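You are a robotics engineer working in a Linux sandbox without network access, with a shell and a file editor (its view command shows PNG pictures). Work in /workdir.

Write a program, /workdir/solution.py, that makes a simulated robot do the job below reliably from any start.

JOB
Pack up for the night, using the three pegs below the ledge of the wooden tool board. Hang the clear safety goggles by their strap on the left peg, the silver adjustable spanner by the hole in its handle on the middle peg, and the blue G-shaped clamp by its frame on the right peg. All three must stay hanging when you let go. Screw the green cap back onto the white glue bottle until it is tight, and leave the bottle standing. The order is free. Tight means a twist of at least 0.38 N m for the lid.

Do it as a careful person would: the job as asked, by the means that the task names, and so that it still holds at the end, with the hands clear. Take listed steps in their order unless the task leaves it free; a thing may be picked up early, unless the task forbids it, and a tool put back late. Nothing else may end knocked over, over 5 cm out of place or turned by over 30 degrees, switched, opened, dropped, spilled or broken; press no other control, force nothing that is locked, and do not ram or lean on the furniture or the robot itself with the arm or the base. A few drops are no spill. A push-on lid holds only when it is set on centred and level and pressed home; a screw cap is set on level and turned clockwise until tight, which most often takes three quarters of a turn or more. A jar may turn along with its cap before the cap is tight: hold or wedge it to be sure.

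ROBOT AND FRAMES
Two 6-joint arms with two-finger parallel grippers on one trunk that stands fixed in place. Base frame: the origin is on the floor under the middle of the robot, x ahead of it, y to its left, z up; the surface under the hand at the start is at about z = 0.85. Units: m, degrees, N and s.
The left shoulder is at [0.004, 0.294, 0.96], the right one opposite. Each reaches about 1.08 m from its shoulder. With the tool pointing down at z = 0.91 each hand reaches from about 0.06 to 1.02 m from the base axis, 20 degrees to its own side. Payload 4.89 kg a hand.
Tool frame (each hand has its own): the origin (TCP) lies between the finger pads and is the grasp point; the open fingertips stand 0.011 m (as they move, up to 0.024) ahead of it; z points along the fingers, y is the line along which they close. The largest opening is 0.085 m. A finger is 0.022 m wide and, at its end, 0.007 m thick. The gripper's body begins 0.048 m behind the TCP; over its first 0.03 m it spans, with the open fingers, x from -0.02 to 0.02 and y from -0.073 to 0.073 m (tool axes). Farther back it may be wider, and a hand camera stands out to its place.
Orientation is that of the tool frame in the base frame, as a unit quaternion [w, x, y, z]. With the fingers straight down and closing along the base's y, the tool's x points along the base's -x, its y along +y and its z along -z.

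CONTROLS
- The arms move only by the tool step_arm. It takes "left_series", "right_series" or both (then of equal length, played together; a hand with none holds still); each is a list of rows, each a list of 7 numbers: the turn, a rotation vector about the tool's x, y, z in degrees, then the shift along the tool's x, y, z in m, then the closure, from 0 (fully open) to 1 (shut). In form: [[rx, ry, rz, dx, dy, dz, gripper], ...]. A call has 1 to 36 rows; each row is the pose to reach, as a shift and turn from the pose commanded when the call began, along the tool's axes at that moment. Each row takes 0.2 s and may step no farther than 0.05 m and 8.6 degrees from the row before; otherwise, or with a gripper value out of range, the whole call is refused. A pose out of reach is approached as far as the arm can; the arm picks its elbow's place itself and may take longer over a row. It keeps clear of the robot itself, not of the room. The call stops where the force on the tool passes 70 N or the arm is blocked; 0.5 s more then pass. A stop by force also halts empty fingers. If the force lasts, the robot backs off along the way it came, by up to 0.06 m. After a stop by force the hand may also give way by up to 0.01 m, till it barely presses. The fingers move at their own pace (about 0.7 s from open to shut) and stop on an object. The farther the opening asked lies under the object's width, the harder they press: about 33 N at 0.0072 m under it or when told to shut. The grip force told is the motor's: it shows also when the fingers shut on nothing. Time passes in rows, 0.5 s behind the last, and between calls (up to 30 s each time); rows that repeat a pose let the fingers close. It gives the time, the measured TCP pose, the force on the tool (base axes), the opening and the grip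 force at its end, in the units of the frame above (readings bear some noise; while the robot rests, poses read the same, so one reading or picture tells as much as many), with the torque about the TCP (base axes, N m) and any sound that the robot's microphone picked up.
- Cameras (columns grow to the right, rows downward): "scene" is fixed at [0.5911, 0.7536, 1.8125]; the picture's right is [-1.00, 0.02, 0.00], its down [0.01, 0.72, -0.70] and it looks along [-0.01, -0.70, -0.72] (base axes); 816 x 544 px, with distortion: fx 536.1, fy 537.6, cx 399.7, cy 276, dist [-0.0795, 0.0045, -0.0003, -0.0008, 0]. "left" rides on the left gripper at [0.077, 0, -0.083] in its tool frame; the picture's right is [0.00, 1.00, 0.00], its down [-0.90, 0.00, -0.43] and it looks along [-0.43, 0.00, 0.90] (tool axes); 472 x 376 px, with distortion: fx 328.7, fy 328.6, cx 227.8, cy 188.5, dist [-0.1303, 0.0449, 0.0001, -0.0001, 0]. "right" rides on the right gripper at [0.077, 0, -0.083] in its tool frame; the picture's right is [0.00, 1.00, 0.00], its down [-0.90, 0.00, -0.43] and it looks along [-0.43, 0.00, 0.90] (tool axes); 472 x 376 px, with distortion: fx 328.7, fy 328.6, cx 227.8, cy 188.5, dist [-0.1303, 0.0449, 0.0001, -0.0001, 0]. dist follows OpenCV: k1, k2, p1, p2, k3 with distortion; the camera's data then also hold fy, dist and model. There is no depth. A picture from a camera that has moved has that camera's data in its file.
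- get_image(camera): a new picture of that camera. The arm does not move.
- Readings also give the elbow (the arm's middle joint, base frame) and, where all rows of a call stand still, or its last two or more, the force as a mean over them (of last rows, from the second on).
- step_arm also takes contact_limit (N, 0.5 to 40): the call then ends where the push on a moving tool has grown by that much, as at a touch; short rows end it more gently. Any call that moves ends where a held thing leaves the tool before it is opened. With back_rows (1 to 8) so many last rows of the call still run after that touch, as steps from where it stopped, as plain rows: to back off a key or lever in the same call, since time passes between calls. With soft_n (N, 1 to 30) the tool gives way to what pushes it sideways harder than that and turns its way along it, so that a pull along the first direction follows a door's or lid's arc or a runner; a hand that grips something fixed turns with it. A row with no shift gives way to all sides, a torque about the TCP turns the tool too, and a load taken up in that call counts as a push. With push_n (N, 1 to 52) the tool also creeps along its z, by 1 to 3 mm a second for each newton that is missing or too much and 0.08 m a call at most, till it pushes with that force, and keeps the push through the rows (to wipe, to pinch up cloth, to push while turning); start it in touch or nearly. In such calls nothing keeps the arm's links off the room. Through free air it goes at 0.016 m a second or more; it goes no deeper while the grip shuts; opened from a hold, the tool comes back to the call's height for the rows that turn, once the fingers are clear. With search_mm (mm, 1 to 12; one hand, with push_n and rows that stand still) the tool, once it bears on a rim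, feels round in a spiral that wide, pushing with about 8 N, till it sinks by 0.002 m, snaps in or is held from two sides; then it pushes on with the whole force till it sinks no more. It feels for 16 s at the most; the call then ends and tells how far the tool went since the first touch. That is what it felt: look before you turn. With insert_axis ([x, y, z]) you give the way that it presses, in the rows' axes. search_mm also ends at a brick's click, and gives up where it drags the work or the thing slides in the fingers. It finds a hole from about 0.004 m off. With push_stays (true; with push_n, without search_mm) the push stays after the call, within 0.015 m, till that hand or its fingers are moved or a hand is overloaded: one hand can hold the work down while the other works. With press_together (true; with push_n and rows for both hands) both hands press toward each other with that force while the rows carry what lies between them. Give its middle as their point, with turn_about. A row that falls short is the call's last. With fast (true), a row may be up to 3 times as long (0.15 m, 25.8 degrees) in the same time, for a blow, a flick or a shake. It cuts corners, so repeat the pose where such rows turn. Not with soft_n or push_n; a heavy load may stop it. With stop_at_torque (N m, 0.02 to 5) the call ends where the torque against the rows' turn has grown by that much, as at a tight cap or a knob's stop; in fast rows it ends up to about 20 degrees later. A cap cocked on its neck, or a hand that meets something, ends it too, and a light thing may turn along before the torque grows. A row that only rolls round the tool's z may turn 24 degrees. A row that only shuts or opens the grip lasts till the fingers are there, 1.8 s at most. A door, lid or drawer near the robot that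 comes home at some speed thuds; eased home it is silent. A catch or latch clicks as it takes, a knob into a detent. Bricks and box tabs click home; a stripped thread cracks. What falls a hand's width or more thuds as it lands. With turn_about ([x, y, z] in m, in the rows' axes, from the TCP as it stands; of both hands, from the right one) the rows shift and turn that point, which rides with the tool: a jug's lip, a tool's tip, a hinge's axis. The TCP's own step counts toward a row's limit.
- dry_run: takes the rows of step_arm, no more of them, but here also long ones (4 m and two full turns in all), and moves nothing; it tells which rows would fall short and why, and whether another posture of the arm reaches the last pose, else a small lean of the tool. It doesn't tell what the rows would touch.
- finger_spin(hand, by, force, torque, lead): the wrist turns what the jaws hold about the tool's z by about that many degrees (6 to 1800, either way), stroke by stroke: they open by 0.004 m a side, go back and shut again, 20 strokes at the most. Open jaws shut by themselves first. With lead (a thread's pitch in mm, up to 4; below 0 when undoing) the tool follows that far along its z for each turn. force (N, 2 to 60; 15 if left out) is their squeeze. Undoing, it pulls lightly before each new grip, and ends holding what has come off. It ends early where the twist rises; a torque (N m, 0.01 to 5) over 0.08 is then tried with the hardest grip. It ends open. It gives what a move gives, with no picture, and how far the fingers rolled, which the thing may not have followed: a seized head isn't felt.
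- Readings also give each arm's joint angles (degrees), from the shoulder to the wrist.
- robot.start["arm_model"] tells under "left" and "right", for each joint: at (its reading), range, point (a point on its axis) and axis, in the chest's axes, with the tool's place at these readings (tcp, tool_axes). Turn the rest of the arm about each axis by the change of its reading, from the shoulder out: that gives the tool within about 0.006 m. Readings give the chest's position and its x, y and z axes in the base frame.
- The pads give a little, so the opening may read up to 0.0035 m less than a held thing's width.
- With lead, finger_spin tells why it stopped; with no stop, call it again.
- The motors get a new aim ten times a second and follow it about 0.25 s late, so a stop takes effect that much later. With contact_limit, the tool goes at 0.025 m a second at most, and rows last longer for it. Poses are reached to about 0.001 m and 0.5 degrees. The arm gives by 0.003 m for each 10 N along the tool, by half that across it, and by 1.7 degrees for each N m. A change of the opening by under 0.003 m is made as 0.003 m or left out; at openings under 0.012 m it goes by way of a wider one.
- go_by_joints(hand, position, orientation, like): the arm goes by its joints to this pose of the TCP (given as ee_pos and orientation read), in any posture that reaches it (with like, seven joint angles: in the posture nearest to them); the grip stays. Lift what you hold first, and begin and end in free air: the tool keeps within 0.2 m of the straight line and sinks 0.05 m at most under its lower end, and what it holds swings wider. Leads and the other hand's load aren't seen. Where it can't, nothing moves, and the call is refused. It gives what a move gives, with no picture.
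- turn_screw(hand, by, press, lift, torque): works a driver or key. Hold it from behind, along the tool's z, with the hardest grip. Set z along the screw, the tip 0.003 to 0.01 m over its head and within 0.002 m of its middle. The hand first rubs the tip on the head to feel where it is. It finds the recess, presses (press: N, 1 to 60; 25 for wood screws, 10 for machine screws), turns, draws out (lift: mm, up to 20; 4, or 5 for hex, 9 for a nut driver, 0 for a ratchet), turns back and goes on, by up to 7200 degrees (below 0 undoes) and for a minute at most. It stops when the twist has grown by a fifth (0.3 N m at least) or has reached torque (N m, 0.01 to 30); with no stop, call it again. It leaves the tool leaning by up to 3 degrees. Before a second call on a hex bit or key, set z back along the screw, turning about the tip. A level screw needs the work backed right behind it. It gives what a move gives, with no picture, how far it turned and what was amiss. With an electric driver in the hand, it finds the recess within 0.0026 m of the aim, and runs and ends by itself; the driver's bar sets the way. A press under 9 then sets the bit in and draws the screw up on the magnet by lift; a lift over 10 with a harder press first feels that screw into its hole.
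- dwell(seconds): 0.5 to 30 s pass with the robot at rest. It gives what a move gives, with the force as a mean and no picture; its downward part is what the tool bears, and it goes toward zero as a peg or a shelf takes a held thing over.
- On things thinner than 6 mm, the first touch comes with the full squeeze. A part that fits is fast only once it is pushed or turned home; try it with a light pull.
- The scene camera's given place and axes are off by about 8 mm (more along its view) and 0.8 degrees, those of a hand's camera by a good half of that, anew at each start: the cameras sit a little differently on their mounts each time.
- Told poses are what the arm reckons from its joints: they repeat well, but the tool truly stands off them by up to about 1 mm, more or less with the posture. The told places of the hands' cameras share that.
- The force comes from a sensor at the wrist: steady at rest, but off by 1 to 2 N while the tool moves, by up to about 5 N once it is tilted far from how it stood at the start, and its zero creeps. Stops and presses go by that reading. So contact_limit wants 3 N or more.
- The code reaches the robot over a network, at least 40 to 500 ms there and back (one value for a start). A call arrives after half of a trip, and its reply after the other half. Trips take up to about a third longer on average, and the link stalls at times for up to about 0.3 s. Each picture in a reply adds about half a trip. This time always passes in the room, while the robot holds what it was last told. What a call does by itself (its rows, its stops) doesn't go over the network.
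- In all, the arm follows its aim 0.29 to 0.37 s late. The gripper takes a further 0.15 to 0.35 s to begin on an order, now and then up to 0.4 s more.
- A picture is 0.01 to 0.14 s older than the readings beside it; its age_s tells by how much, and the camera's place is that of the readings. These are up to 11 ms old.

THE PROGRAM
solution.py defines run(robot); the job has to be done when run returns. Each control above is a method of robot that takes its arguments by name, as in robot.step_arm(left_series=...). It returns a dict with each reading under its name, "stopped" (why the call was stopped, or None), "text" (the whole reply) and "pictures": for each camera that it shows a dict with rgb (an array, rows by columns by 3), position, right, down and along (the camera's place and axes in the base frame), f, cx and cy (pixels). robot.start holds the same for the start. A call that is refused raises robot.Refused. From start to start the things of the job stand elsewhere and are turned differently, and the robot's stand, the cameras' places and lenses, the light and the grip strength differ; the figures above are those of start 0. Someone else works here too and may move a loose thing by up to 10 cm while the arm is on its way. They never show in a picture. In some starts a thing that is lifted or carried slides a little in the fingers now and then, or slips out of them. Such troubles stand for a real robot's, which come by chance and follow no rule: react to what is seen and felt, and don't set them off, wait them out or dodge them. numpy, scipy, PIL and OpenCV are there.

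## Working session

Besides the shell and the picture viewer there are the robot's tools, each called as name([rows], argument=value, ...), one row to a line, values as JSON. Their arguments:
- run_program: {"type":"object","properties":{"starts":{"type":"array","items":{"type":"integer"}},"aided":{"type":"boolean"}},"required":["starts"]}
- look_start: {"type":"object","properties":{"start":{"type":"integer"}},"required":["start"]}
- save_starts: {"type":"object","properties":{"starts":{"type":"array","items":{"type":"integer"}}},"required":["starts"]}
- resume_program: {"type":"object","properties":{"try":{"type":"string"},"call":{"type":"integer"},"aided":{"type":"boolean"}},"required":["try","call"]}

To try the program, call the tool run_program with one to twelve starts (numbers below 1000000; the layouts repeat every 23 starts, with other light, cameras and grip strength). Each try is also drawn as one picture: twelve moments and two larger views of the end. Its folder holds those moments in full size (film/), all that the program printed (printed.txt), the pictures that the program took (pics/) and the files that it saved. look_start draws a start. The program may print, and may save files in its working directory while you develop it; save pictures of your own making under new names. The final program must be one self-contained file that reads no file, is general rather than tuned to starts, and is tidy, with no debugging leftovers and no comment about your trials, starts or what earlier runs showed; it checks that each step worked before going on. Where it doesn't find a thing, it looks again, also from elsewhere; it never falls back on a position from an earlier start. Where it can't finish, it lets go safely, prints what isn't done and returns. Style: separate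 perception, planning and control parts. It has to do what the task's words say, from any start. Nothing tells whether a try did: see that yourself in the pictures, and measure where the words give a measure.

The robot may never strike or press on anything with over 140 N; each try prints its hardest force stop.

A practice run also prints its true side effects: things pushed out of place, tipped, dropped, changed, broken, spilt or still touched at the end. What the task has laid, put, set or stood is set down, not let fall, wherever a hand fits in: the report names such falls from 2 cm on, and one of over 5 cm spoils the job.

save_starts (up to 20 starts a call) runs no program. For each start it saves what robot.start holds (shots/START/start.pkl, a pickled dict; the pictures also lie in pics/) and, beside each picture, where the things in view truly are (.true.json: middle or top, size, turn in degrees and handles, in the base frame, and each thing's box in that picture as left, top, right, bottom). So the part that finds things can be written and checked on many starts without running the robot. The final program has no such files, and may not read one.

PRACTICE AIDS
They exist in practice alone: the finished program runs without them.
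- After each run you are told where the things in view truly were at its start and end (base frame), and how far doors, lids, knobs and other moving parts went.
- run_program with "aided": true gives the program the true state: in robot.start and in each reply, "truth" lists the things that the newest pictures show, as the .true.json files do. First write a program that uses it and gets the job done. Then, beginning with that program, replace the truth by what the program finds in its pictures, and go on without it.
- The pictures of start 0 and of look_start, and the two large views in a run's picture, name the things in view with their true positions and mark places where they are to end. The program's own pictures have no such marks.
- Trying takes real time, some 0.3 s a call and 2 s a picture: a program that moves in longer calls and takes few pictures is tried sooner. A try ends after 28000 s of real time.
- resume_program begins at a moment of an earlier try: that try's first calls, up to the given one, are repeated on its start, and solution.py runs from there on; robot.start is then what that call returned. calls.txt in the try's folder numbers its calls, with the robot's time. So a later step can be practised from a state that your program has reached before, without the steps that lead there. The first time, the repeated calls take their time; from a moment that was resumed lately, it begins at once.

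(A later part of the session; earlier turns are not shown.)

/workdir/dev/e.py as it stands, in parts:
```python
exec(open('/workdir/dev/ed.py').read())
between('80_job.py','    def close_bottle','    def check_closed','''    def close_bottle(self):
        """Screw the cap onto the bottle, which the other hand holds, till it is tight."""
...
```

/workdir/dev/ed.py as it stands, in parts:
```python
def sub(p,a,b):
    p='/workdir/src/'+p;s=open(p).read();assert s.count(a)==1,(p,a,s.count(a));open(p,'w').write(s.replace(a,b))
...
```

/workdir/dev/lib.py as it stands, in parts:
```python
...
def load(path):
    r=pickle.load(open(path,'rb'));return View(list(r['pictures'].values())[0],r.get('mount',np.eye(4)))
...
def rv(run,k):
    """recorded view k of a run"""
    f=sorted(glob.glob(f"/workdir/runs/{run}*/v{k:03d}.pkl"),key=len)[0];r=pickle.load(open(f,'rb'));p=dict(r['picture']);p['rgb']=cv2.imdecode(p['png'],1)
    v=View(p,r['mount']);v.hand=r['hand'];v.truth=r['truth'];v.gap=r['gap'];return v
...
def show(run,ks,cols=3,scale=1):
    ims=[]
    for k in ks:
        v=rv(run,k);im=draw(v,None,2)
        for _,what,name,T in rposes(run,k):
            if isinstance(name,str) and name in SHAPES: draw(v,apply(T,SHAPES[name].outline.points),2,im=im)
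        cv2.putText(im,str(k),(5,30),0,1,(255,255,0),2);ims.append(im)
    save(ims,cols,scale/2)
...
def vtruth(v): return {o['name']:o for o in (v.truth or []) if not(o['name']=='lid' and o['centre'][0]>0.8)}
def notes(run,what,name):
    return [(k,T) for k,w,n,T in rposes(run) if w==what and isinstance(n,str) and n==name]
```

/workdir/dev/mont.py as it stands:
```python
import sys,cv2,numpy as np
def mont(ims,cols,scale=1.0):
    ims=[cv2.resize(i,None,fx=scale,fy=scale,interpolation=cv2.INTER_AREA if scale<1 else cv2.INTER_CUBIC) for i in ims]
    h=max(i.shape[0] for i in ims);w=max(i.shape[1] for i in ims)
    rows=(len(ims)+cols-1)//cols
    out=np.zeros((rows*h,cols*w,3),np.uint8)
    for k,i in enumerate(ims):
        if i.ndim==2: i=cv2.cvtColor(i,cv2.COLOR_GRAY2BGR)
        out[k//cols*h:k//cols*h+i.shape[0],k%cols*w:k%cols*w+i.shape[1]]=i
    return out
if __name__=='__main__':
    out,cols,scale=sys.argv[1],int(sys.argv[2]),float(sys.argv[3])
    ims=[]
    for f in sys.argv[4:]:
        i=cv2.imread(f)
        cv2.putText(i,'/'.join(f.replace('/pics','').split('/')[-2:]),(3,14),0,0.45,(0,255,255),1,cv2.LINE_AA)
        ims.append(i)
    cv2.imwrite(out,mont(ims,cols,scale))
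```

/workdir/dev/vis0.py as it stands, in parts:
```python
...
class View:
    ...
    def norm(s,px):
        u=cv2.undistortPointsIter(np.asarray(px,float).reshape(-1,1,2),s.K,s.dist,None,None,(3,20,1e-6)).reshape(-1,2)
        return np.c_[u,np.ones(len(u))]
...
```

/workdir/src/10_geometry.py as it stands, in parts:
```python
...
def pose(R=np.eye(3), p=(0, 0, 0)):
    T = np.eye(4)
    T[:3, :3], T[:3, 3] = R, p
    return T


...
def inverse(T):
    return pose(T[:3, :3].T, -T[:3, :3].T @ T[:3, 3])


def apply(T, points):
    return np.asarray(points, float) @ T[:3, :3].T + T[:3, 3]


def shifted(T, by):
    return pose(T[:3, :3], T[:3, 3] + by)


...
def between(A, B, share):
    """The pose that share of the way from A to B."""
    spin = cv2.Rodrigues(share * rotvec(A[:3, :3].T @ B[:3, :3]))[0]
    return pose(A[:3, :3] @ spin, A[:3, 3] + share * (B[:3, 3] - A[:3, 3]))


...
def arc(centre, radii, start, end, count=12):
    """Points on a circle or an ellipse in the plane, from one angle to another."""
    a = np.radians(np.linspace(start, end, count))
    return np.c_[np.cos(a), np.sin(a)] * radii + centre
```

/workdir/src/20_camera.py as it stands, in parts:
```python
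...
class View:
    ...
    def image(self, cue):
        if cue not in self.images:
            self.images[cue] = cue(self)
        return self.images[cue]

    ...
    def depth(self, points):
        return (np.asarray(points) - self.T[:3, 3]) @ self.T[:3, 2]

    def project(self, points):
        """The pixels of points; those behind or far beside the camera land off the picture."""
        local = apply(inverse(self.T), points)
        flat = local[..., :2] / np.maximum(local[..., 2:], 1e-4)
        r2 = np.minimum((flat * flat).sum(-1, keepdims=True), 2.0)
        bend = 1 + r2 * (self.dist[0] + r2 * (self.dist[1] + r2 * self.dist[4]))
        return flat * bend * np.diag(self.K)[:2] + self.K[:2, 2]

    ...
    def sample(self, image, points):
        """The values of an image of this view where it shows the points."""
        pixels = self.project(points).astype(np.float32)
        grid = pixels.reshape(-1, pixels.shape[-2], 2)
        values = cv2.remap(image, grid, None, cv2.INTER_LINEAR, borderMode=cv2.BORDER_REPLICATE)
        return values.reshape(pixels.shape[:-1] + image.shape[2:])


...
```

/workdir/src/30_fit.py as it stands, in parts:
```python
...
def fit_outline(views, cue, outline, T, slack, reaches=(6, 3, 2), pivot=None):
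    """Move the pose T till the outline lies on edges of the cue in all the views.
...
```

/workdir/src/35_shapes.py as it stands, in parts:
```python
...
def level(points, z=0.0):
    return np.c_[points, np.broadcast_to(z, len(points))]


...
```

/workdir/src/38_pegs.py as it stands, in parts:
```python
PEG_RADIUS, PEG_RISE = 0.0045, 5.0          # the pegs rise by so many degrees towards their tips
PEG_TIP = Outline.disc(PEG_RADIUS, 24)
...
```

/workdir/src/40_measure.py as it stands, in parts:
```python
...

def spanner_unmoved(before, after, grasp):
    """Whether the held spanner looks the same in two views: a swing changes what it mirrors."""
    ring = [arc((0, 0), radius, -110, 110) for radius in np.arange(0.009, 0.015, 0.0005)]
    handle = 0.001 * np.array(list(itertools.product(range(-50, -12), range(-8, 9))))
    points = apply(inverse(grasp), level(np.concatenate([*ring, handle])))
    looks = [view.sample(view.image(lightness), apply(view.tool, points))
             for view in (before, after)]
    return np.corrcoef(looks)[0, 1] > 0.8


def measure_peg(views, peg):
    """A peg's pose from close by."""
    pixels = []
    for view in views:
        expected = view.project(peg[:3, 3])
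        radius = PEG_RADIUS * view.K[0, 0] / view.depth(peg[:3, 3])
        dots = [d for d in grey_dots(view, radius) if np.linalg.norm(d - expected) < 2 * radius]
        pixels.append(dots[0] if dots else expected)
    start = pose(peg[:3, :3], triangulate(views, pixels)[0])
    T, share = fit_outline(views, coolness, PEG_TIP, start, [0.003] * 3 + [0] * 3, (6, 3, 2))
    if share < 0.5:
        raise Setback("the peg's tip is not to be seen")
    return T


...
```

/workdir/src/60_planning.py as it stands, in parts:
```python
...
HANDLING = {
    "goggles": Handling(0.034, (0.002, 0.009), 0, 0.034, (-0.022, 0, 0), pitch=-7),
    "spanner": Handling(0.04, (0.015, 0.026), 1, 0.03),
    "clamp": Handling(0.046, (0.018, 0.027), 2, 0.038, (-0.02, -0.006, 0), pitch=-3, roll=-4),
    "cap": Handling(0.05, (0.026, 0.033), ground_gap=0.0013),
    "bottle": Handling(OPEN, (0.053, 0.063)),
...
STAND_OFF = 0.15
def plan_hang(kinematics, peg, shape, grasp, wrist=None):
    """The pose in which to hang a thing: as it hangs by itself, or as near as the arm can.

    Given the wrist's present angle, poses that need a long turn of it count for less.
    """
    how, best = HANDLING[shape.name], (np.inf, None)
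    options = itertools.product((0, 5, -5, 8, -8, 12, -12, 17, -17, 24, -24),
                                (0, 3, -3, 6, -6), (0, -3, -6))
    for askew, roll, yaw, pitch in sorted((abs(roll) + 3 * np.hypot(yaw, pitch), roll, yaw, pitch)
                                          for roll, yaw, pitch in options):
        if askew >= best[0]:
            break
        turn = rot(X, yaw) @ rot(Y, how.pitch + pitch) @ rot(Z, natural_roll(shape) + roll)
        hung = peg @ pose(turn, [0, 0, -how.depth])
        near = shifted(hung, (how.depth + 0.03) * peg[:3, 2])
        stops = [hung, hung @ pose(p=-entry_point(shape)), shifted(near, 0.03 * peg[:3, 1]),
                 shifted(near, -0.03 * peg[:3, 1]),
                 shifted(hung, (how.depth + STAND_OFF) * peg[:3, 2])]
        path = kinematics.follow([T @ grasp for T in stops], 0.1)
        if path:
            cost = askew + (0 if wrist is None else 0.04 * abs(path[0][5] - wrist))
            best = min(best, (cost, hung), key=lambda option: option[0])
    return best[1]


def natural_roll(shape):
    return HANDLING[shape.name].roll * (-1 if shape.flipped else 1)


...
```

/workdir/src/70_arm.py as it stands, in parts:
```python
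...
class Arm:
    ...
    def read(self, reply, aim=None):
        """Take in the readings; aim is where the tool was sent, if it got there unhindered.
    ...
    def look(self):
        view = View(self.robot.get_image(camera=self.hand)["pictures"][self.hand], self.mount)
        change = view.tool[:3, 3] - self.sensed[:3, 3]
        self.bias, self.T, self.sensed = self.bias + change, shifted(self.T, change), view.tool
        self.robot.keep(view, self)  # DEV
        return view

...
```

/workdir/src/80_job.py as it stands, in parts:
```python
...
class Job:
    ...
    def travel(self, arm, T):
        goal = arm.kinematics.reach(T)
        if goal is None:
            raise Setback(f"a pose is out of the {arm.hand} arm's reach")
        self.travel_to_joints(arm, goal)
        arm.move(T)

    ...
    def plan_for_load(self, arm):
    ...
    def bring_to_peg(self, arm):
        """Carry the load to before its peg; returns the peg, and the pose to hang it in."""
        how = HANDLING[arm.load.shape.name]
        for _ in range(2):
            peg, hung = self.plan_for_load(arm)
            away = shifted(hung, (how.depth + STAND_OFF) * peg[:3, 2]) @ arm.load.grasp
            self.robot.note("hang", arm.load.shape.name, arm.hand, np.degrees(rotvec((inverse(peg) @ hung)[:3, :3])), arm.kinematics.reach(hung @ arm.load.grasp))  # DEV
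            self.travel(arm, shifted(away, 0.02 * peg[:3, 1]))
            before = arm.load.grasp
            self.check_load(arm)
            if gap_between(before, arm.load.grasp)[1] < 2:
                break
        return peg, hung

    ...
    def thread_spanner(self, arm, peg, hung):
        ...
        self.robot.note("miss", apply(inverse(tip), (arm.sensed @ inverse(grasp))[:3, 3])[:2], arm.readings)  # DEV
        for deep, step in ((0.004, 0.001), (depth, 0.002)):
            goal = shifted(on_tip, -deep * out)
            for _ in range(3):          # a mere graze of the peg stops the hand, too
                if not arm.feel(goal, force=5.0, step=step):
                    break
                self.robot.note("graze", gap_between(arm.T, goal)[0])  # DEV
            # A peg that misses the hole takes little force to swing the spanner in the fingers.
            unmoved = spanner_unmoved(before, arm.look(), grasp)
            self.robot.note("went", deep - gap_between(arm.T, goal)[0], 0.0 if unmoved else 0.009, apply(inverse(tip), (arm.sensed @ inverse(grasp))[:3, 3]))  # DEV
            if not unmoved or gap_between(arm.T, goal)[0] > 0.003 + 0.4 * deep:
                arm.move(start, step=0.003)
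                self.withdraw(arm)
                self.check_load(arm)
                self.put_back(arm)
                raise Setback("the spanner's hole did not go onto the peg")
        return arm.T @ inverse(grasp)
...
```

```bash
cd /workdir && cat src/30_fit.py src/38_pegs.py; cat dev/recorder.py
```

```text
# ======================================================================================
# Perception: colour cues and outline fitting
# ======================================================================================

def log_colours(view, blur=0.7):
    return np.log(cv2.GaussianBlur(view.rgb.astype(np.float32), (0, 0), blur) + 10)


def coolness(view, blur=0.7):
    """Blue against red: below 0 on wood, near 0 on bare metal, far above 0 on blue paint."""
    colours = log_colours(view, blur)
    return colours[..., 2] - colours[..., 0]


def blueness(view):
    colours = log_colours(view)
    return np.clip(colours[..., 2] - colours[..., :2].max(-1) + 0.2, 0, 0.5) * 2


def greenness(view):
    colours = log_colours(view)
    return np.clip(colours[..., 1] - np.maximum(colours[..., 0], colours[..., 2] - 0.1) + 0.1,
                   0, 0.4) * 2.5


def lightness(view):
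    return log_colours(view).mean(-1)


def darkness(view):
    return -lightness(view)


def strap_cue(view):
    """Bands that are both bluer than what lies round them and darker in red."""
    def stands_out(image):
        return cv2.morphologyEx(image, cv2.MORPH_TOPHAT, np.ones((61, 61), np.uint8))

    both = np.minimum(stands_out(coolness(view)), stands_out(-log_colours(view)[..., 0]))
    return np.clip(both - 0.15, 0, 0.3) / 0.3


def contrast(view):
    """Two channels in which a metal's edge shows, be it by lightness or by colour."""
    return np.dstack([lightness(view), 3 * coolness(view)])


@dataclass
class Outline:
    """Points on a thing's edge in its own frame, and the way out of the thing at each."""

    points: np.ndarray
    outward: np.ndarray
    ridge: bool = False         # the points run along the middle of a band instead

    @classmethod
    def along(cls, corners, spacing, z=0.0):
        """The outline along a polyline that has the thing to its left."""
        corners = np.asarray(corners, float)
        run = np.r_[0, np.cumsum(np.linalg.norm(np.diff(corners, axis=0), axis=1))]
        at = np.arange(spacing / 2, run[-1], spacing)
        points = np.stack([np.interp(at, run, c) for c in corners.T], -1)
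        way = np.diff(corners, axis=0)[np.searchsorted(run, at) - 1]
        way /= np.linalg.norm(way, axis=1, keepdims=True)
        return cls(np.c_[points, np.full(len(at), z)], np.c_[way[:, 1], -way[:, 0], 0 * at])

    @classmethod
    def disc(cls, radius, count=36, centre=(0, 0, 0)):
        return cls(circle(radius, count, centre), circle(1, count))

    def __add__(self, other):
        return Outline(np.r_[self.points, other.points], np.r_[self.outward, other.outward])

    def inverted(self):
        return Outline(self.points, -self.outward)


def edge_strength(image, pixels, normals, offsets, ridge):
    """How strong an edge, or a ridge, lies across each normal at each offset (pixels) along it.

    In an image of one channel only a fall is an edge; in one of several, any change.
    """
    def at(shift):
        grid = pixels[:, None] + normals[:, None] * (offsets + shift)[:, None]
        return cv2.remap(image, grid.astype(np.float32), None, cv2.INTER_LINEAR,
                         borderMode=cv2.BORDER_REPLICATE)

    if ridge:
        shifts = np.arange(-24, 24.1, 1.0)
        return sum(at(shift) * np.exp(-(shift / 10) ** 2) for shift in shifts) / 5
    fall = at(-1.0) - at(1.0)
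    return np.linalg.norm(fall, axis=-1) if image.ndim == 3 else np.maximum(fall, 0)


def seen_outline(view, outline, T):
    """The pixels of an outline at pose T and its normals there."""
    pixels = view.project(apply(T, outline.points))
    along = view.project(apply(T, outline.points + 1e-4 * np.cross(Z, outline.outward))) - pixels
    out = view.project(apply(T, outline.points + 1e-4 * outline.outward)) - pixels
    normals = along[:, ::-1] * [1, -1]
    normals *= np.sign((normals * out).sum(1))[:, None]
    return pixels, normals / np.maximum(np.linalg.norm(normals, axis=1, keepdims=True), 1e-12)


def tempered(misses, scale):
    """Misses for a least squares fit in which those far above the scale hardly count."""
    return np.sign(misses) * scale * np.sqrt(np.log1p((misses / scale) ** 2))


def outline_share(views, images, outline, T):
    """The share of the visible outline that lies on an edge which stands out from those near it."""
    offsets = np.array([-7, -5.5, -4, -1, -0.5, 0, 0.5, 1, 4, 5.5, 7]) * (4 if outline.ridge else 1)
    found = visible = 0
    for view, image in zip(views, images):
        strength = edge_strength(image, *seen_outline(view, outline, T), offsets, outline.ridge)
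        beside = np.minimum(strength[:, :3].mean(1), strength[:, -3:].mean(1))
        shown = view.shows(apply(T, outline.points))
        found += (shown & (strength[:, 3:-3].max(1) > 0.06 + 2 * beside)).sum()
        visible += shown.sum()
    return found / max(visible, 15)


def fit_outline(views, cue, outline, T, slack, reaches=(6, 3, 2), pivot=None):
    """Move the pose T till the outline lies on edges of the cue in all the views.

    slack holds how far T is likely to be off, along (m) and about (degrees) the axes of the
    pivot, or its own. Returns the pose and the share of the visible outline that found an edge.
    """
    images = [view.image(cue) for view in views]
    slack = np.r_[slack[:3], np.radians(slack[3:])]
    pivot = T if pivot is None else pivot

    def moved(v):
        return pivot @ small_pose(v * slack) @ inverse(pivot) @ T

    def misses(v):
        points = apply(moved(v), outline.points)
        return np.concatenate([((view.project(points) - pixels) * normals).sum(1)
                               for view, (pixels, normals) in zip(views, targets)])

    v = np.zeros(6)
    for reach in reaches:
        offsets = np.arange(-reach, reach + 0.01, 0.25)
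        targets, visible, peaks = [], [], []
        for view, image in zip(views, images):
            pixels, normals = seen_outline(view, outline, moved(v))
            strength = edge_strength(image, pixels, normals, offsets, outline.ridge)
            best = (strength * np.exp(-0.3 * (offsets / reach) ** 2)).argmax(1)
            targets.append((pixels + normals * offsets[best, None], normals))
            visible.extend(view.shows(apply(moved(v), outline.points)))
            peaks.extend(strength[np.arange(len(best)), best])
        weights = np.clip(np.array(peaks) / 0.08 - 0.5, 0, 1) * visible
        scale = max(reach / 3, 0.7)
        v = optimize.least_squares(lambda v: np.r_[tempered(weights * misses(v), scale), v], v,
                                   max_nfev=15).x
    return moved(v), outline_share(views, images, outline, moved(v))


PEG_RADIUS, PEG_RISE = 0.0045, 5.0          # the pegs rise by so many degrees towards their tips
PEG_TIP = Outline.disc(PEG_RADIUS, 24)


def grey_dots(view, radius, count=10):
    """Pixels of spots of about that radius (pixels) that are greyer and lighter than the wood."""
    def stands_out(image):
        return (cv2.GaussianBlur(image, (0, 0), 0.5 * radius)
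                - cv2.GaussianBlur(image, (0, 0), 2.0 * radius))

    cool = coolness(view)
    strength = np.minimum(stands_out(cool), stands_out(log_colours(view)[..., 2]))
    size = 2 * int(3 * radius) + 1
    plain = ndimage.percentile_filter(cool[::2, ::2], 75, size // 2 + 1).repeat(2, 0).repeat(2, 1)
    peaks = (strength == ndimage.maximum_filter(strength, size)) & (strength > 0.04)
    peaks &= cool - plain[:cool.shape[0], :cool.shape[1]] > 0.08
    rows, columns = np.nonzero(peaks[:FINGER_ROW])
    order = np.argsort(-strength[rows, columns])[:count]
    return np.c_[columns, rows][order].astype(float)


def peg_frame(tip, inward):
    """A peg's pose: origin at its tip, x up, z out of the board along the peg."""
    rise = np.radians(PEG_RISE)
    return frame(Z * np.sin(rise) - inward * np.cos(rise), Z, tip)


def find_pegs(views):
    """The left, middle and right peg: three grey dots, evenly spaced in a level row."""
    dots = [grey_dots(view, 3.5) for view in views]
    tips = []
    for i, j in itertools.combinations(range(len(views)), 2):
        for a, b in itertools.product(dots[i], dots[j]):
            point, miss = triangulate([views[i], views[j]], [a, b])
            if miss > 3 or not 0.2 < views[i].depth(point) < 0.7:
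                continue
            near = [(view, d[np.linalg.norm(d - view.project(point), axis=1).argmin()])
                    for view, d in zip(views, dots) if len(d)]
            near = [(view, d) for view, d in near if np.linalg.norm(d - view.project(point)) < 5]
            if len(near) >= 2:
                tips.append((len(near), triangulate(*zip(*near))[0]))
    distinct = []
    for votes, point in sorted(tips, key=lambda tip: -tip[0]):
        if all(np.linalg.norm(point - other) > 0.03 for _, other in distinct):
            distinct.append((votes, point))
    rows = []
    for trio in itertools.combinations(sorted(distinct, key=lambda tip: -tip[1][1]), 3):
        left, middle, right = (point for _, point in trio)
        if (np.linalg.norm(left + right - 2 * middle) < 0.03 and abs(left[2] - right[2]) < 0.015
                and left[1] - right[1] > 0.2):
            rows.append((sum(votes for votes, _ in trio), left, middle, right))
    if not rows:
        raise Setback("the three pegs are not to be seen")
    _, *row = max(rows, key=lambda row: row[0])
    inward = unit(np.cross(row[0] - row[2], Z))
    return [fit_outline(views, coolness, PEG_TIP, peg_frame(tip, inward), [0.003] * 3 + [0] * 3,
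                        reaches=(2, 2))[0] for tip in row]


import pickle, time
np.set_printoptions(precision=4, suppress=True, linewidth=250)
class Recorder:
    NAMES = ("safety goggles", "adjustable spanner", "g clamp", "glue bottle", "lid")
    def __init__(s, robot):
        s.r = robot; s.start = robot.start; s.Refused = robot.Refused; s.n = 0; s.k = 0; s.t = 0; s.f = open("log.txt", "w"); s.known = {}; s.poses = []; s.t0 = time.time()
        s.see(robot.start)
    def see(s, r):
        s.t = r.get("time_s", s.t)
        for o in r.get("truth") or []:
            if o["name"] in s.NAMES and not (o["name"] == "lid" and o["centre"][0] > 0.85 and o["centre"][2] > 1.0):
                v = np.r_[np.array(o["centre"]) * 1000, o["yaw"], o["tilt"]]
                if o["name"] not in s.known or np.abs(v - s.known[o["name"]]).max() > 2.5:
                    s.known[o["name"]] = v; s.note("   truth", o["name"], v)
    def __getattr__(s, name):
        def call(**kw):
            r = getattr(s.r, name)(**kw); s.n += 1; s.see(r); s.last = r
            if name == "get_image": s.pic = r
            if r.get("stopped") and "changed by as much" not in r["stopped"]: s.note("   stopped", r["stopped"][:150])
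            for k in r:
                if "sound" in k or "heard" in k: s.note("   sound", r[k])
            return r
        return call
    def keep(s, view, arm):
        s.k += 1
        p = dict(s.pic["pictures"][arm.hand]); p["png"] = cv2.imencode(".png", p.pop("rgb"))[1]
        pickle.dump(dict(picture=p, mount=arm.mount, hand=arm.hand, truth=s.pic.get("truth"), gap=arm.gap), open(f"v{s.k:03d}.pkl", "wb"))
    def note(s, *a, T=None, loud=False):
        line = f"c{s.n} t{s.t:.0f} v{s.k} " + " ".join(f"{x:.4f}" if isinstance(x, float) else str(x).replace("array", "").replace("\n", "") for x in a)
        if T is not None:
            line += f" @{T[:3, 3]} {np.degrees(np.arctan2(T[1, 0], T[0, 0])):.1f}"
            s.poses.append((s.k, a[0], a[1], T)); pickle.dump(s.poses, open("poses.pkl", "wb"))
        print(line, file=s.f, flush=True)
        if loud: print(line[:150])
```

```bash
cd /workdir && cat > dev/e8.py <<'EOF'
exec(open('/workdir/dev/lib.py').read())
import re
def corr(before,after,grasp,deep,mask):
    ring = [arc((0, 0), radius, -110, 110) for radius in np.arange(0.009, 0.015, 0.0005)]
    handle = 0.001 * np.array(list(itertools.product(range(-50, -12), range(-8, 9))))
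    points = apply(inverse(grasp), level(np.concatenate([*ring, handle])))
    if mask:
        peg=apply(after.tool@inverse(grasp),np.outer(np.linspace(0,deep+0.002,12),Z))
        rad=(PEG_RADIUS+0.001)*after.K[0,0]/after.depth(peg)
        keep=(cdist(after.project(apply(after.tool,points)),after.project(peg))>rad).all(1)
        points=points[keep]
    looks = [view.sample(view.image(lightness), apply(view.tool, points)) for view in (before, after)]
    return np.corrcoef(looks)[0, 1],len(points)
rows=[]
for d in sorted(glob.glob('/workdir/runs/0[123]*')):
    run=d.split('/')[-1]
    if not os.path.exists(d+'/log.txt') or not os.path.exists(d+'/poses.pkl'): continue
    L=[l.split() for l in open(d+'/log.txt')]
    W=[(int(l[2][1:]),float(l[4]),float(l[5])) for l in L if len(l)>5 and l[3]=='went']
    if not W: continue
    ih=notes(run,'inhand','spanner')
    prev=None
    for k,went,flag in W:
        second=prev==k-1; prev=k
        kb=k-2 if second else k-1
        c=[(j,T) for j,T in ih if j<=kb]
        if not c: continue
        j,T=c[-1]
        try: vj=rv(run,j);b=rv(run,kb);a=rv(run,k)
        except Exception as e: continue
        if np.linalg.norm(a.tool[:3,3]-b.tool[:3,3])<0.005: continue
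        grasp=inverse(T)@vj.tool
        tb,ta=vtruth(b).get('adjustable spanner'),vtruth(a).get('adjustable spanner')
        sl=None
        if tb and ta:
            sl=np.linalg.norm(apply(inverse(a.tool),np.array(ta['centre']))-apply(inverse(b.tool),np.array(tb['centre'])))*1000
            dt=ta['tilt']-tb['tilt']
        Ta=a.tool@inverse(grasp)
        tipT=Ta@pose(p=[0,0,went])
        Tt,sh=fit_outline([a],contrast,PEG_TIP,tipT,[0.002,0.002,0.001,0,0,0],(8,4,2))
        rows.append((run,kb,k,second,went,corr(b,a,grasp,went,0)[0],*corr(b,a,grasp,went,1),sl,dt if sl is not None else None,sh,np.linalg.norm((Tt-tipT)[:3,3])*1000))
pickle.dump(rows,open('/workdir/dev/e8.pkl','wb'))
print(len(rows))
for r in sorted(rows,key=lambda r:(r[3],r[6])):
    if r[6]<0.9 or r[5]<0.85 or (r[8] or 0)>2.5: print(r[0],r[1],r[2],int(r[3]),'%.0f c%.2f m%.2f n%d'%(r[4]*1000,*r[5:8]),'slip',None if r[8] is None else '%.1f %.1f'%r[8:10],'tip %.2f %.1f'%r[10:])
for s in (0,1): print(s,np.percentile([r[10] for r in rows if r[3]==s and r[6]>0.8],[0,2,5,25,50]),np.percentile([r[11] for r in rows if r[3]==s and r[6]>0.8],[50,90,100]))
EOF
time python3 dev/e8.py
```

```text
Traceback (most recent call last):
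  File "/workdir/dev/e8.py", line 19, in <module>
    W=[(int(l[2][1:]),float(l[4]),float(l[5])) for l in L if len(l)>5 and l[3]=='went']
                      ~~~~~^^^^^^
ValueError: could not convert string to float: 'False'

real	0m0.648s
user	0m0.683s
sys	0m0.091s
```

```bash
cd /workdir && sed -i "s/W=\[(int(l\[2\]\[1:\]),float(l\[4\]),float(l\[5\])) for l in L if len(l)>5 and l\[3\]=='went'\]/W=[(int(l[2][1:]),float(l[4]),0) for l in L if len(l)>5 and l[3]=='went' and l[4][-1].isdigit()]/" dev/e8.py && time python3 dev/e8.py
```

```text
94
027_start347 44 45 0 2 c0.17 m0.17 n790 slip 5.5 9.0 tip 0.71 1.6
029_start220 27 28 0 3 c0.22 m0.22 n790 slip 8.3 12.0 tip 0.46 1.8
027_start347 50 51 0 2 c0.25 m0.25 n790 slip 6.5 10.0 tip 0.42 1.7
029_start210 41 42 0 2 c0.34 m0.34 n790 slip 5.3 8.0 tip 0.38 1.0
031_start816 77 78 0 4 c0.36 m0.36 n767 slip 4.9 8.0 tip 0.54 2.4
029_start204 26 27 0 2 c0.47 m0.47 n790 slip 3.5 7.0 tip 0.62 2.3
029_start218 25 26 0 2 c0.52 m0.52 n790 slip 4.7 8.0 tip 0.79 0.8
029_start210 60 61 0 0 c0.58 m0.58 n790 slip 4.0 8.0 tip 0.58 1.8
027_start347 56 57 0 3 c0.58 m0.58 n790 slip 6.0 11.0 tip 0.54 1.5
031_start816 66 67 0 3 c0.85 m0.85 n790 slip 4.6 3.0 tip 0.92 1.6
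029_start210 41 43 1 22 c-0.37 m-0.37 n790 slip 16.1 27.0 tip 0.42 0.8
029_start204 26 28 1 26 c-0.31 m-0.31 n789 slip 8.0 21.0 tip 0.17 1.8
029_start218 25 27 1 30 c-0.30 m-0.30 n789 slip 14.2 30.0 tip 0.58 1.9
031_start816 66 68 1 9 c0.85 m0.85 n790 slip 4.4 2.0 tip 0.88 1.7
027_start347 62 64 1 29 c0.29 m0.86 n205 slip 0.4 1.0 tip 0.47 0.8
031_start816 55 57 1 30 c0.31 m0.90 n240 slip 1.6 1.0 tip 0.83 2.0
031_start816 44 46 1 30 c0.20 m0.92 n166 slip 0.9 1.0 tip 0.61 2.0
031_start816 33 35 1 30 c0.79 m0.96 n559 slip 0.3 0.0 tip 0.96 1.8
0 [0.625  0.7583 0.9167 1.     1.    ] [0.9426 1.4416 2.2232]
1 [0.4667 0.5803 0.6667 0.7917 0.875 ] [0.8383 1.8067 2.7044]
real	0m11.191s
user	0m10.773s
sys	0m0.439s
```

```bash
cd /workdir && python3 - <<'EOF'
import glob,re,numpy as np
def nums(s): return [float(x) for x in re.findall(r'-?\d+\.?\d*(?:e-?\d+)?',s)]
for name in ('goggles','clamp','spanner'):
    out=[]
    for d in sorted(glob.glob('runs/0[123]*')):
        try: L=open(d+'/log.txt').read().split('\n')
        except: continue
        low=None
        for l in L:
            w=l.split()
            if len(w)>5 and w[3]=='lowered' and w[4]==name: low=nums(' '.join(w[5:]))
            if len(w)>5 and w[3]=='hanging' and w[4]==name and low:
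                n=nums(' '.join(w[5:]));out.append((n[3]*1000,low[2]*1000,low[0]*1000,low[1]*1000,n[0],d[5:]));low=None
    out.sort(reverse=True)
    print(name,len(out),np.percentile([o[0] for o in out],[0,5,25,50,75,95,100]).round(0))
    for o in out[:9]: print('   H%.0f low z%.0f x%.1f y%.1f sh%.2f %s'%o)
EOF
sed -n 1,203p src/35_shapes.py | grep -n -i -A28 "def strap_point"
```

```text
goggles 60 [-43. -42. -38. -35. -30. -21. -17.]
   H-17 low z-33 x-4.3 y-0.2 sh1.00 031_start816
   H-17 low z-33 x-2.4 y-0.1 sh1.00 030_start228
   H-19 low z-33 x-1.5 y-0.4 sh1.00 027_start318
   H-21 low z-33 x1.1 y0.1 sh0.96 013_start0
   H-21 low z-34 x-1.5 y0.7 sh1.00 016_start102
   H-22 low z-34 x-1.8 y0.5 sh1.00 027_start427
   H-22 low z-34 x0.8 y0.2 sh0.88 014_start5
   H-23 low z-33 x0.2 y0.6 sh1.00 014_start9
   H-23 low z-33 x-1.7 y0.4 sh1.00 031_start696
clamp 61 [-45. -41. -39. -37. -36. -35. -34.]
   H-34 low z-38 x-1.3 y0.3 sh0.96 027_start305
   H-35 low z-38 x-1.3 y1.0 sh0.96 021_start230
   H-35 low z-37 x-1.4 y-0.7 sh0.98 027_start513
   H-35 low z-37 x-1.3 y-0.5 sh0.95 021_start239
   H-35 low z-37 x-0.1 y-1.2 sh0.96 016_start106
   H-35 low z-37 x-1.6 y-0.2 sh0.97 016_start119
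   H-36 low z-37 x-1.7 y-0.4 sh0.96 016_start128
   H-36 low z-37 x-2.1 y-0.1 sh0.97 015_start3
   H-36 low z-37 x-2.1 y0.6 sh0.98 027_start401
spanner 71 [-47. -41. -38. -36. -33. -29.  -8.]
   H-8 low z-25 x3.0 y0.6 sh0.71 029_start204
   H-29 low z-25 x1.4 y0.7 sh0.92 015_start7
   H-29 low z-29 x-0.5 y-0.0 sh0.84 029_start210
   H-29 low z-30 x-1.1 y-0.1 sh0.64 027_start347
   H-29 low z-28 x-1.6 y-0.0 sh0.72 029_start216
   H-30 low z-27 x-1.9 y0.3 sh0.80 027_start318
   H-30 low z-24 x-1.7 y0.6 sh0.82 031_start624
   H-30 low z-26 x-1.4 y-1.1 sh0.81 015_start9
   H-31 low z-28 x-1.7 y0.3 sh0.83 014_start1
90:def strap_point(angle):
91-    """The middle of the goggles' strap and its way out of the loop, 0 degrees at the back."""
92-    c, s = np.cos(np.radians(angle)), np.sin(np.radians(angle))
93-    point = np.array([0.066 * c - 0.058, 0.081 * s, 0.024 * (1 - c)])
94-    return point, unit([0.081 * c, 0.066 * s, 0])
95-
96-
97-def goggles_shape():
98-    middle, outward = map(np.array, zip(*[strap_point(a) for a in range(-100, 101, 4)]))
99-    strap = np.r_[middle + 0.003 * outward, (middle - 0.003 * outward)[::-1]][:, :2]
100-    lens = np.r_[arc((-0.075, 0), (0.075, 0.074), 100, 260),
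101-                 arc((-0.082, 0), (0.024, 0.066), 260, 100)]
102-    balls = np.r_[beads(middle, 0.011),
103-                  *[beads(level(arc((-0.075, 0), (0.055, 0.064), 100, 260), z), 0.022)
104-                    for z in (0.01, 0.045)]]
105-    return Shape("goggles", 0.01, [Patch(blueness, strap, 0.008), Patch(coolness, lens, 0.055)],
106-                 Outline(middle, outward, ridge=True), strap_cue, balls)
107-
108-
109-def disc_corners(radius):
110-    return circle(radius)[:, :2]
111-
112-
113-SPANNER, CLAMP, GOGGLES = spanner_shape(), clamp_shape(), goggles_shape()
114-CAP_RADIUS, CAP_HEIGHT, NECK_HEIGHT, CLOSED_HEIGHT = 0.015, 0.016, 0.168, 0.172
115-CAP = Shape("cap", 0.0, [Patch(greenness, disc_corners(CAP_RADIUS), 0.014)],
116-            Outline.disc(0.0143, centre=(0, 0, CAP_HEIGHT)), greenness,
117-            np.array([[0, 0, 0.008, 0.017]]), round=True)
118-BOTTLE = Shape("bottle", 0.0,
```

```bash
cd /workdir && python3 -c "
exec(open('dev/lib.py').read())
show('031_start816',[22,23,24,25],2,1.4)"; sed -n 1,40p runs/031_start816/log.txt | grep -v "found\|mount" | cut -c1-200
```

```text
c0 t0 v0    truth g clamp [ 400. -350.  863.  -90.    0.]
c0 t0 v0    truth adjustable spanner [439.  -7. 858. -92.   0.]
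c0 t0 v0    truth safety goggles [314. 314. 887.  90.   0.]
c0 t0 v0    truth glue bottle [ 407. -200.  934.  -80.    0.]
c8 t14 v3    truth lid [ 330. -200.  858.  -90.    0.]
c41 t73 v18 pegs [([0.9684, 0.2475, 1.2283]), ([ 0.9692, -0.0006,  1.2282]), ([ 0.9696, -0.2498,  1.2291])]
c41 t73 v18 plan goggles left 0.0685 True
c44 t107 v19 still goggles 1.0000 0.0009 @[0.2418 0.3136 0.8595] 179.1
c46 t109 v20 still goggles 1.0000 0.0004 @[0.2416 0.3151 0.8595] 178.0
c48 t111 v21 still goggles 1.0000 0.0011 @[0.2427 0.3146 0.8595] 178.2
c50 t116 v21 touch goggles True [-0.0001 -0.0001 -0.0009]
c52 t119 v21    truth safety goggles [318. 311. 887.  87.   0.]
c52 t119 v21 took goggles 0.0043 24.5000
c53 t120 v21    truth safety goggles [317. 311. 915.  87.   1.]
c54 t124 v21    truth safety goggles [ 317.  311. 1202.   87.    1.]
c54 t124 v21 hang goggles left [-0. -7.  0.] [ -1.3089  48.4536  61.7347 202.1812  88.974  127.2667]
c55 t130 v21    truth safety goggles [ 746.  282. 1168.  -98.   81.]
c56 t131 v21    truth safety goggles [ 784.  269. 1164.  -92.   95.]
c58 t132 v22 inhand goggles 0.9333 [ 0.0052 -0.0033  0.0052] [-0.1228 -2.4399 -0.1556] 0.0043 @[0.8119 0.2681 1.2355] -177.2
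c58 t132 v22 hang goggles left [-0. -7.  0.] [ -0.4648  48.4207  59.851  198.6871  91.6836 127.4134]
c59 t134 v22    truth safety goggles [ 789.  267. 1172.  -90.   93.]
c61 t135 v23 inhand goggles 0.9333 [ 0.0008 -0.0007  0.0015] [-0.0369 -0.8008  0.0751] 0.0043 @[0.8171 0.2667 1.2402] 178.6
c62 t137 v23    truth safety goggles [ 909.  247. 1185.  -89.   93.]
c63 t137 v24 inhand goggles 0.9333 [ 0.0009 -0.0004  0.0014] [-0.0233 -1.1191  0.042 ] 0.0043 @[0.9354 0.2479 1.2521] -179.0
c64 t138 v24    truth safety goggles [ 920.  247. 1185.  -89.   92.]
c65 t145 v24    truth safety goggles [ 974.  247. 1180.  -89.   92.]
c66 t146 v24    truth safety goggles [ 974.  247. 1167.  -89.   92.]
c67 t150 v24    truth safety goggles [ 974.  246. 1154.  -89.   92.]
c67 t150 v24 lowered goggles [-0.0043 -0.0002 -0.0333]
c68 t152 v24    truth safety goggles [ 979.  250. 1153.  -89.   96.]
c69 t154 v24    truth safety goggles [ 989.  249. 1153.  -88.  103.]
c70 t156 v24    truth safety goggles [ 982.  248. 1153.  -89.   98.]
c74 t161 v25 hanging goggles 1.0000 [ 0.0008 -0.0022 -0.0173] @[0.9857 0.2453 1.2276] -176.0
```

View /workdir/v/a.png

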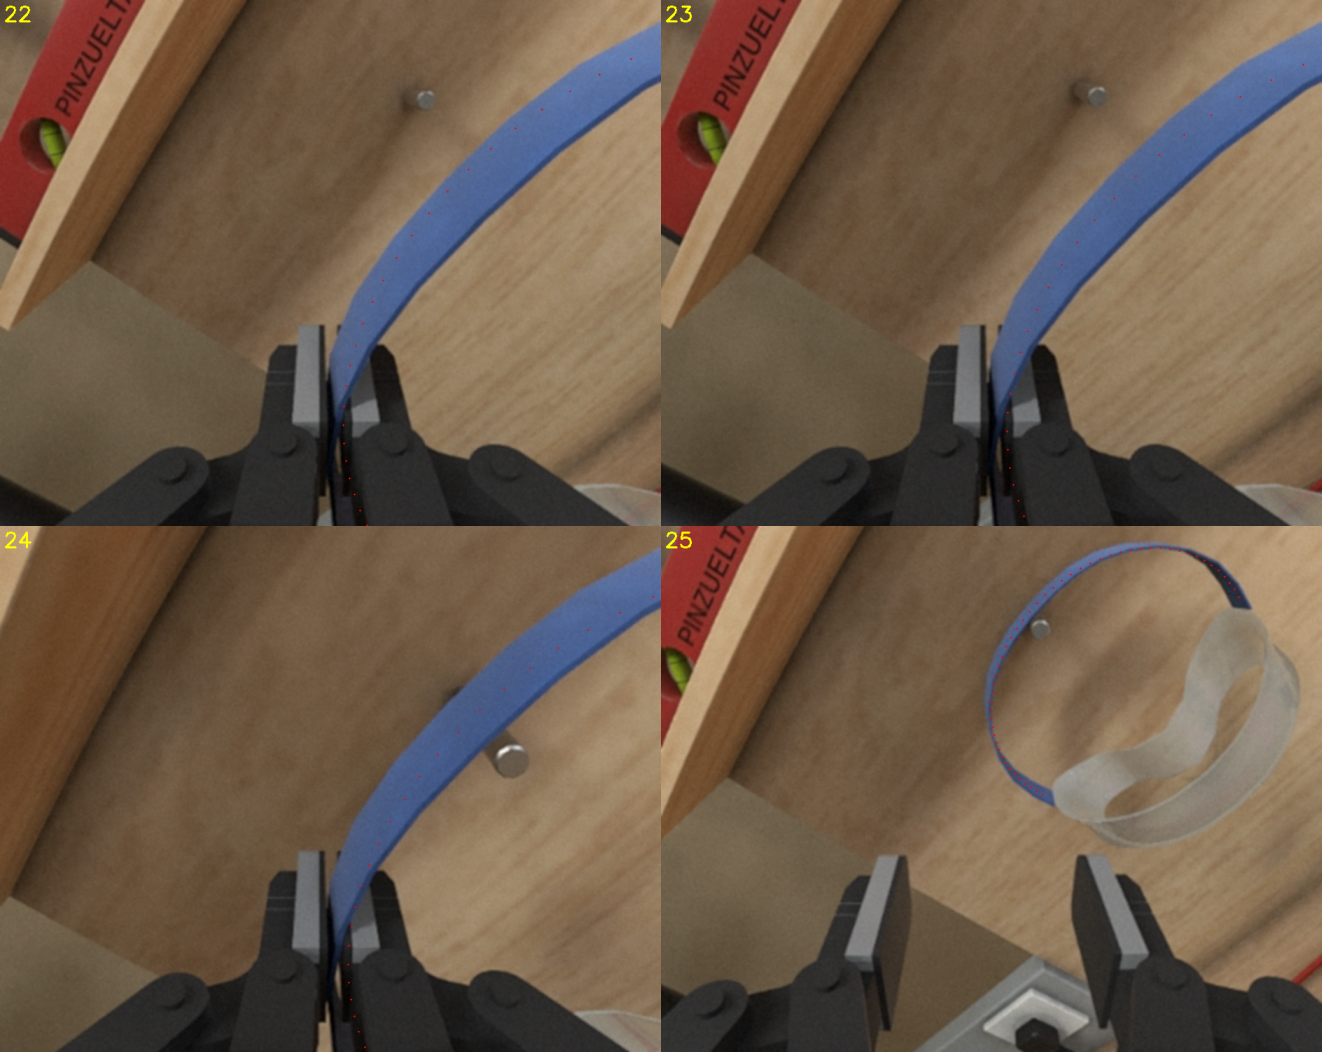

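```bash
cd /workdir && cat > /tmp/p.py <<'EOF'
exec(open('/workdir/dev/ed.py').read())
between('40_measure.py','def spanner_unmoved','def measure_peg','''def spanner_unmoved(before, after, grasp, depth):
    """Whether the held spanner looks the same in two views: a swing changes what it mirrors.

    What a peg hides that stands out of the hole by depth is left out.
    """
    ring = [arc((0, 0), radius, -110, 110) for radius in np.arange(0.009, 0.015, 0.0005)]
    handle = 0.001 * np.array(list(itertools.product(range(-50, -12), range(-8, 9))))
    points = apply(inverse(grasp), level(np.concatenate([*ring, handle])))
    peg = apply(after.tool @ inverse(grasp), np.outer(np.linspace(0, depth + 0.002, 12), Z))
    hidden = (cdist(after.project(apply(after.tool, points)), after.project(peg))
              < (PEG_RADIUS + 0.001) * after.K[0, 0] / after.depth(peg)).any(1)
    looks = [view.sample(view.image(lightness), apply(view.tool, points[~hidden]))
             for view in (before, after)]
    return np.corrcoef(looks)[0, 1] > 0.72


''')
sub('80_job.py','spanner_unmoved(before, arm.look(), grasp)','spanner_unmoved(before, arm.look(), grasp, deep)')
sub('60_planning.py','''                 shifted(near, -0.03 * peg[:3, 1]),
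                 shifted(hung, (how.depth + STAND_OFF) * peg[:3, 2])]
''','''                 shifted(near, -0.03 * peg[:3, 1]), before_peg(peg, shape, hung)]
''')
sub('60_planning.py','''def natural_roll(shape):''','''def before_peg(peg, shape, hung):
    """Where a thing is carried to first: clear of the board, and not in line with its peg."""
    return shifted(hung, peg[:3, :3] @ [0, 0.02, HANDLING[shape.name].depth + STAND_OFF])


def natural_roll(shape):''')
sub('80_job.py','''        how = HANDLING[arm.load.shape.name]
        for _ in range(2):
            peg, hung = self.plan_for_load(arm)
            away = shifted(hung, (how.depth + STAND_OFF) * peg[:3, 2]) @ arm.load.grasp
''','''        for _ in range(2):
            peg, hung = self.plan_for_load(arm)
''')
sub('80_job.py','self.travel(arm, shifted(away, 0.02 * peg[:3, 1]))','self.travel(arm, before_peg(peg, arm.load.shape, hung) @ arm.load.grasp)')
EOF
python3 /tmp/p.py && cat dev/ed.py dev/build.sh && grep -n "def spanner_unmoved" -B3 -A22 src/40_measure.py && dev/build.sh && cat src/10_geometry.py | sed -n 1,114p
```

```text
def sub(p,a,b):
    p='/workdir/src/'+p;s=open(p).read();assert s.count(a)==1,(p,a,s.count(a));open(p,'w').write(s.replace(a,b))
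def between(p,a,b,new):
    p='/workdir/src/'+p;s=open(p).read();i=s.index(a);j=s.index(b,i) if b else len(s);open(p,'w').write(s[:i]+new+s[j:])
#!/bin/bash
cd /workdir
if [ "$1" = final ]; then cat src/*.py | grep -v '# DEV$' > solution.py; else cat src/*.py dev/recorder.py > solution.py; fi
python -m py_compile solution.py
46-    return best
47-
48-
49:def spanner_unmoved(before, after, grasp, depth):
50-    """Whether the held spanner looks the same in two views: a swing changes what it mirrors.
51-
52-    What a peg hides that stands out of the hole by depth is left out.
53-    """
54-    ring = [arc((0, 0), radius, -110, 110) for radius in np.arange(0.009, 0.015, 0.0005)]
55-    handle = 0.001 * np.array(list(itertools.product(range(-50, -12), range(-8, 9))))
56-    points = apply(inverse(grasp), level(np.concatenate([*ring, handle])))
57-    peg = apply(after.tool @ inverse(grasp), np.outer(np.linspace(0, depth + 0.002, 12), Z))
58-    hidden = (cdist(after.project(apply(after.tool, points)), after.project(peg))
59-              < (PEG_RADIUS + 0.001) * after.K[0, 0] / after.depth(peg)).any(1)
60-    looks = [view.sample(view.image(lightness), apply(view.tool, points[~hidden]))
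61-             for view in (before, after)]
62-    return np.corrcoef(looks)[0, 1] > 0.72
63-
64-
65-def measure_peg(views, peg):
66-    """A peg's pose from close by."""
67-    pixels = []
68-    for view in views:
69-        expected = view.project(peg[:3, 3])
70-        radius = PEG_RADIUS * view.K[0, 0] / view.depth(peg[:3, 3])
71-        dots = [d for d in grey_dots(view, radius) if np.linalg.norm(d - expected) < 2 * radius]
"""Pack up for the night: hang the goggles, the spanner and the clamp, and close the glue bottle.

The hand cameras are calibrated on the bench's own grain, and the pegs and the things are found in
their pictures. Each thing is measured again just before it is gripped, and in the fingers before
it goes onto its peg. One hand holds the bottle while the other screws the cap on, till the wrist
feels the twist. A step that does not work out raises a Setback, and is tried again.

The file runs from geometry through perception and planning to control; run() is at its end.
"""

import itertools
from dataclasses import dataclass, field, replace

import cv2
import numpy as np
from scipy import ndimage, optimize
from scipy.spatial.distance import cdist
from scipy.spatial.transform import Rotation

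X, Y, Z = np.eye(3)
HANDS = ("left", "right")


class Setback(Exception):
    """A step did not work out; the caller may try it again."""


class Slip(Setback):
    """A held thing has left the fingers."""


# ======================================================================================
# Geometry (poses are 4 x 4 matrices; metres and degrees)
# ======================================================================================

def unit(v):
    v = np.asarray(v, float)
    return v / np.linalg.norm(v)


def rot(axis, degrees):
    return cv2.Rodrigues(unit(axis) * np.radians(degrees))[0]


def rotvec(R):
    return Rotation.from_matrix(R).as_rotvec()


def heading(degrees):
    return rot(Z, degrees) @ X


def pose(R=np.eye(3), p=(0, 0, 0)):
    T = np.eye(4)
    T[:3, :3], T[:3, 3] = R, p
    return T


def small_pose(v):
    """The pose made of the shift v[:3] and the rotation vector v[3:6] (radians)."""
    return pose(cv2.Rodrigues(np.asarray(v[3:6], float))[0], v[:3])


def frame(z, x, p):
    """The pose at p with the given z axis and its x axis as near to x as can be."""
    z = unit(z)
    y = unit(np.cross(z, x))
    return pose(np.c_[np.cross(y, z), y, z], p)


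def inverse(T):
    return pose(T[:3, :3].T, -T[:3, :3].T @ T[:3, 3])


def apply(T, points):
    return np.asarray(points, float) @ T[:3, :3].T + T[:3, 3]


def shifted(T, by):
    return pose(T[:3, :3], T[:3, 3] + by)


def gap_between(A, B):
    """Distance and angle between two poses."""
    angle = np.degrees(np.linalg.norm(rotvec(A[:3, :3].T @ B[:3, :3])))
    return np.linalg.norm(A[:3, 3] - B[:3, 3]), angle


def between(A, B, share):
    """The pose that share of the way from A to B."""
    spin = cv2.Rodrigues(share * rotvec(A[:3, :3].T @ B[:3, :3]))[0]
    return pose(A[:3, :3] @ spin, A[:3, 3] + share * (B[:3, 3] - A[:3, 3]))


def is_near(A, B, distance, angle):
    return np.less(gap_between(A, B), (distance, angle)).all()


def straight(A, B, step, turn):
    """Poses from A (left out) to B, no more than step and turn apart."""
    distance, angle = gap_between(A, B)
    count = int(np.ceil(max(distance / step, angle / turn, 1)))
    return [between(A, B, (i + 1) / count) for i in range(count)]


def circle(radius, count=32, centre=(0, 0, 0)):
    a = np.arange(count) * 2 * np.pi / count
    return np.c_[radius * np.cos(a), radius * np.sin(a), np.zeros(count)] + centre


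def arc(centre, radii, start, end, count=12):
    """Points on a circle or an ellipse in the plane, from one angle to another."""
    a = np.radians(np.linspace(start, end, count))
    return np.c_[np.cos(a), np.sin(a)] * radii + centre
```

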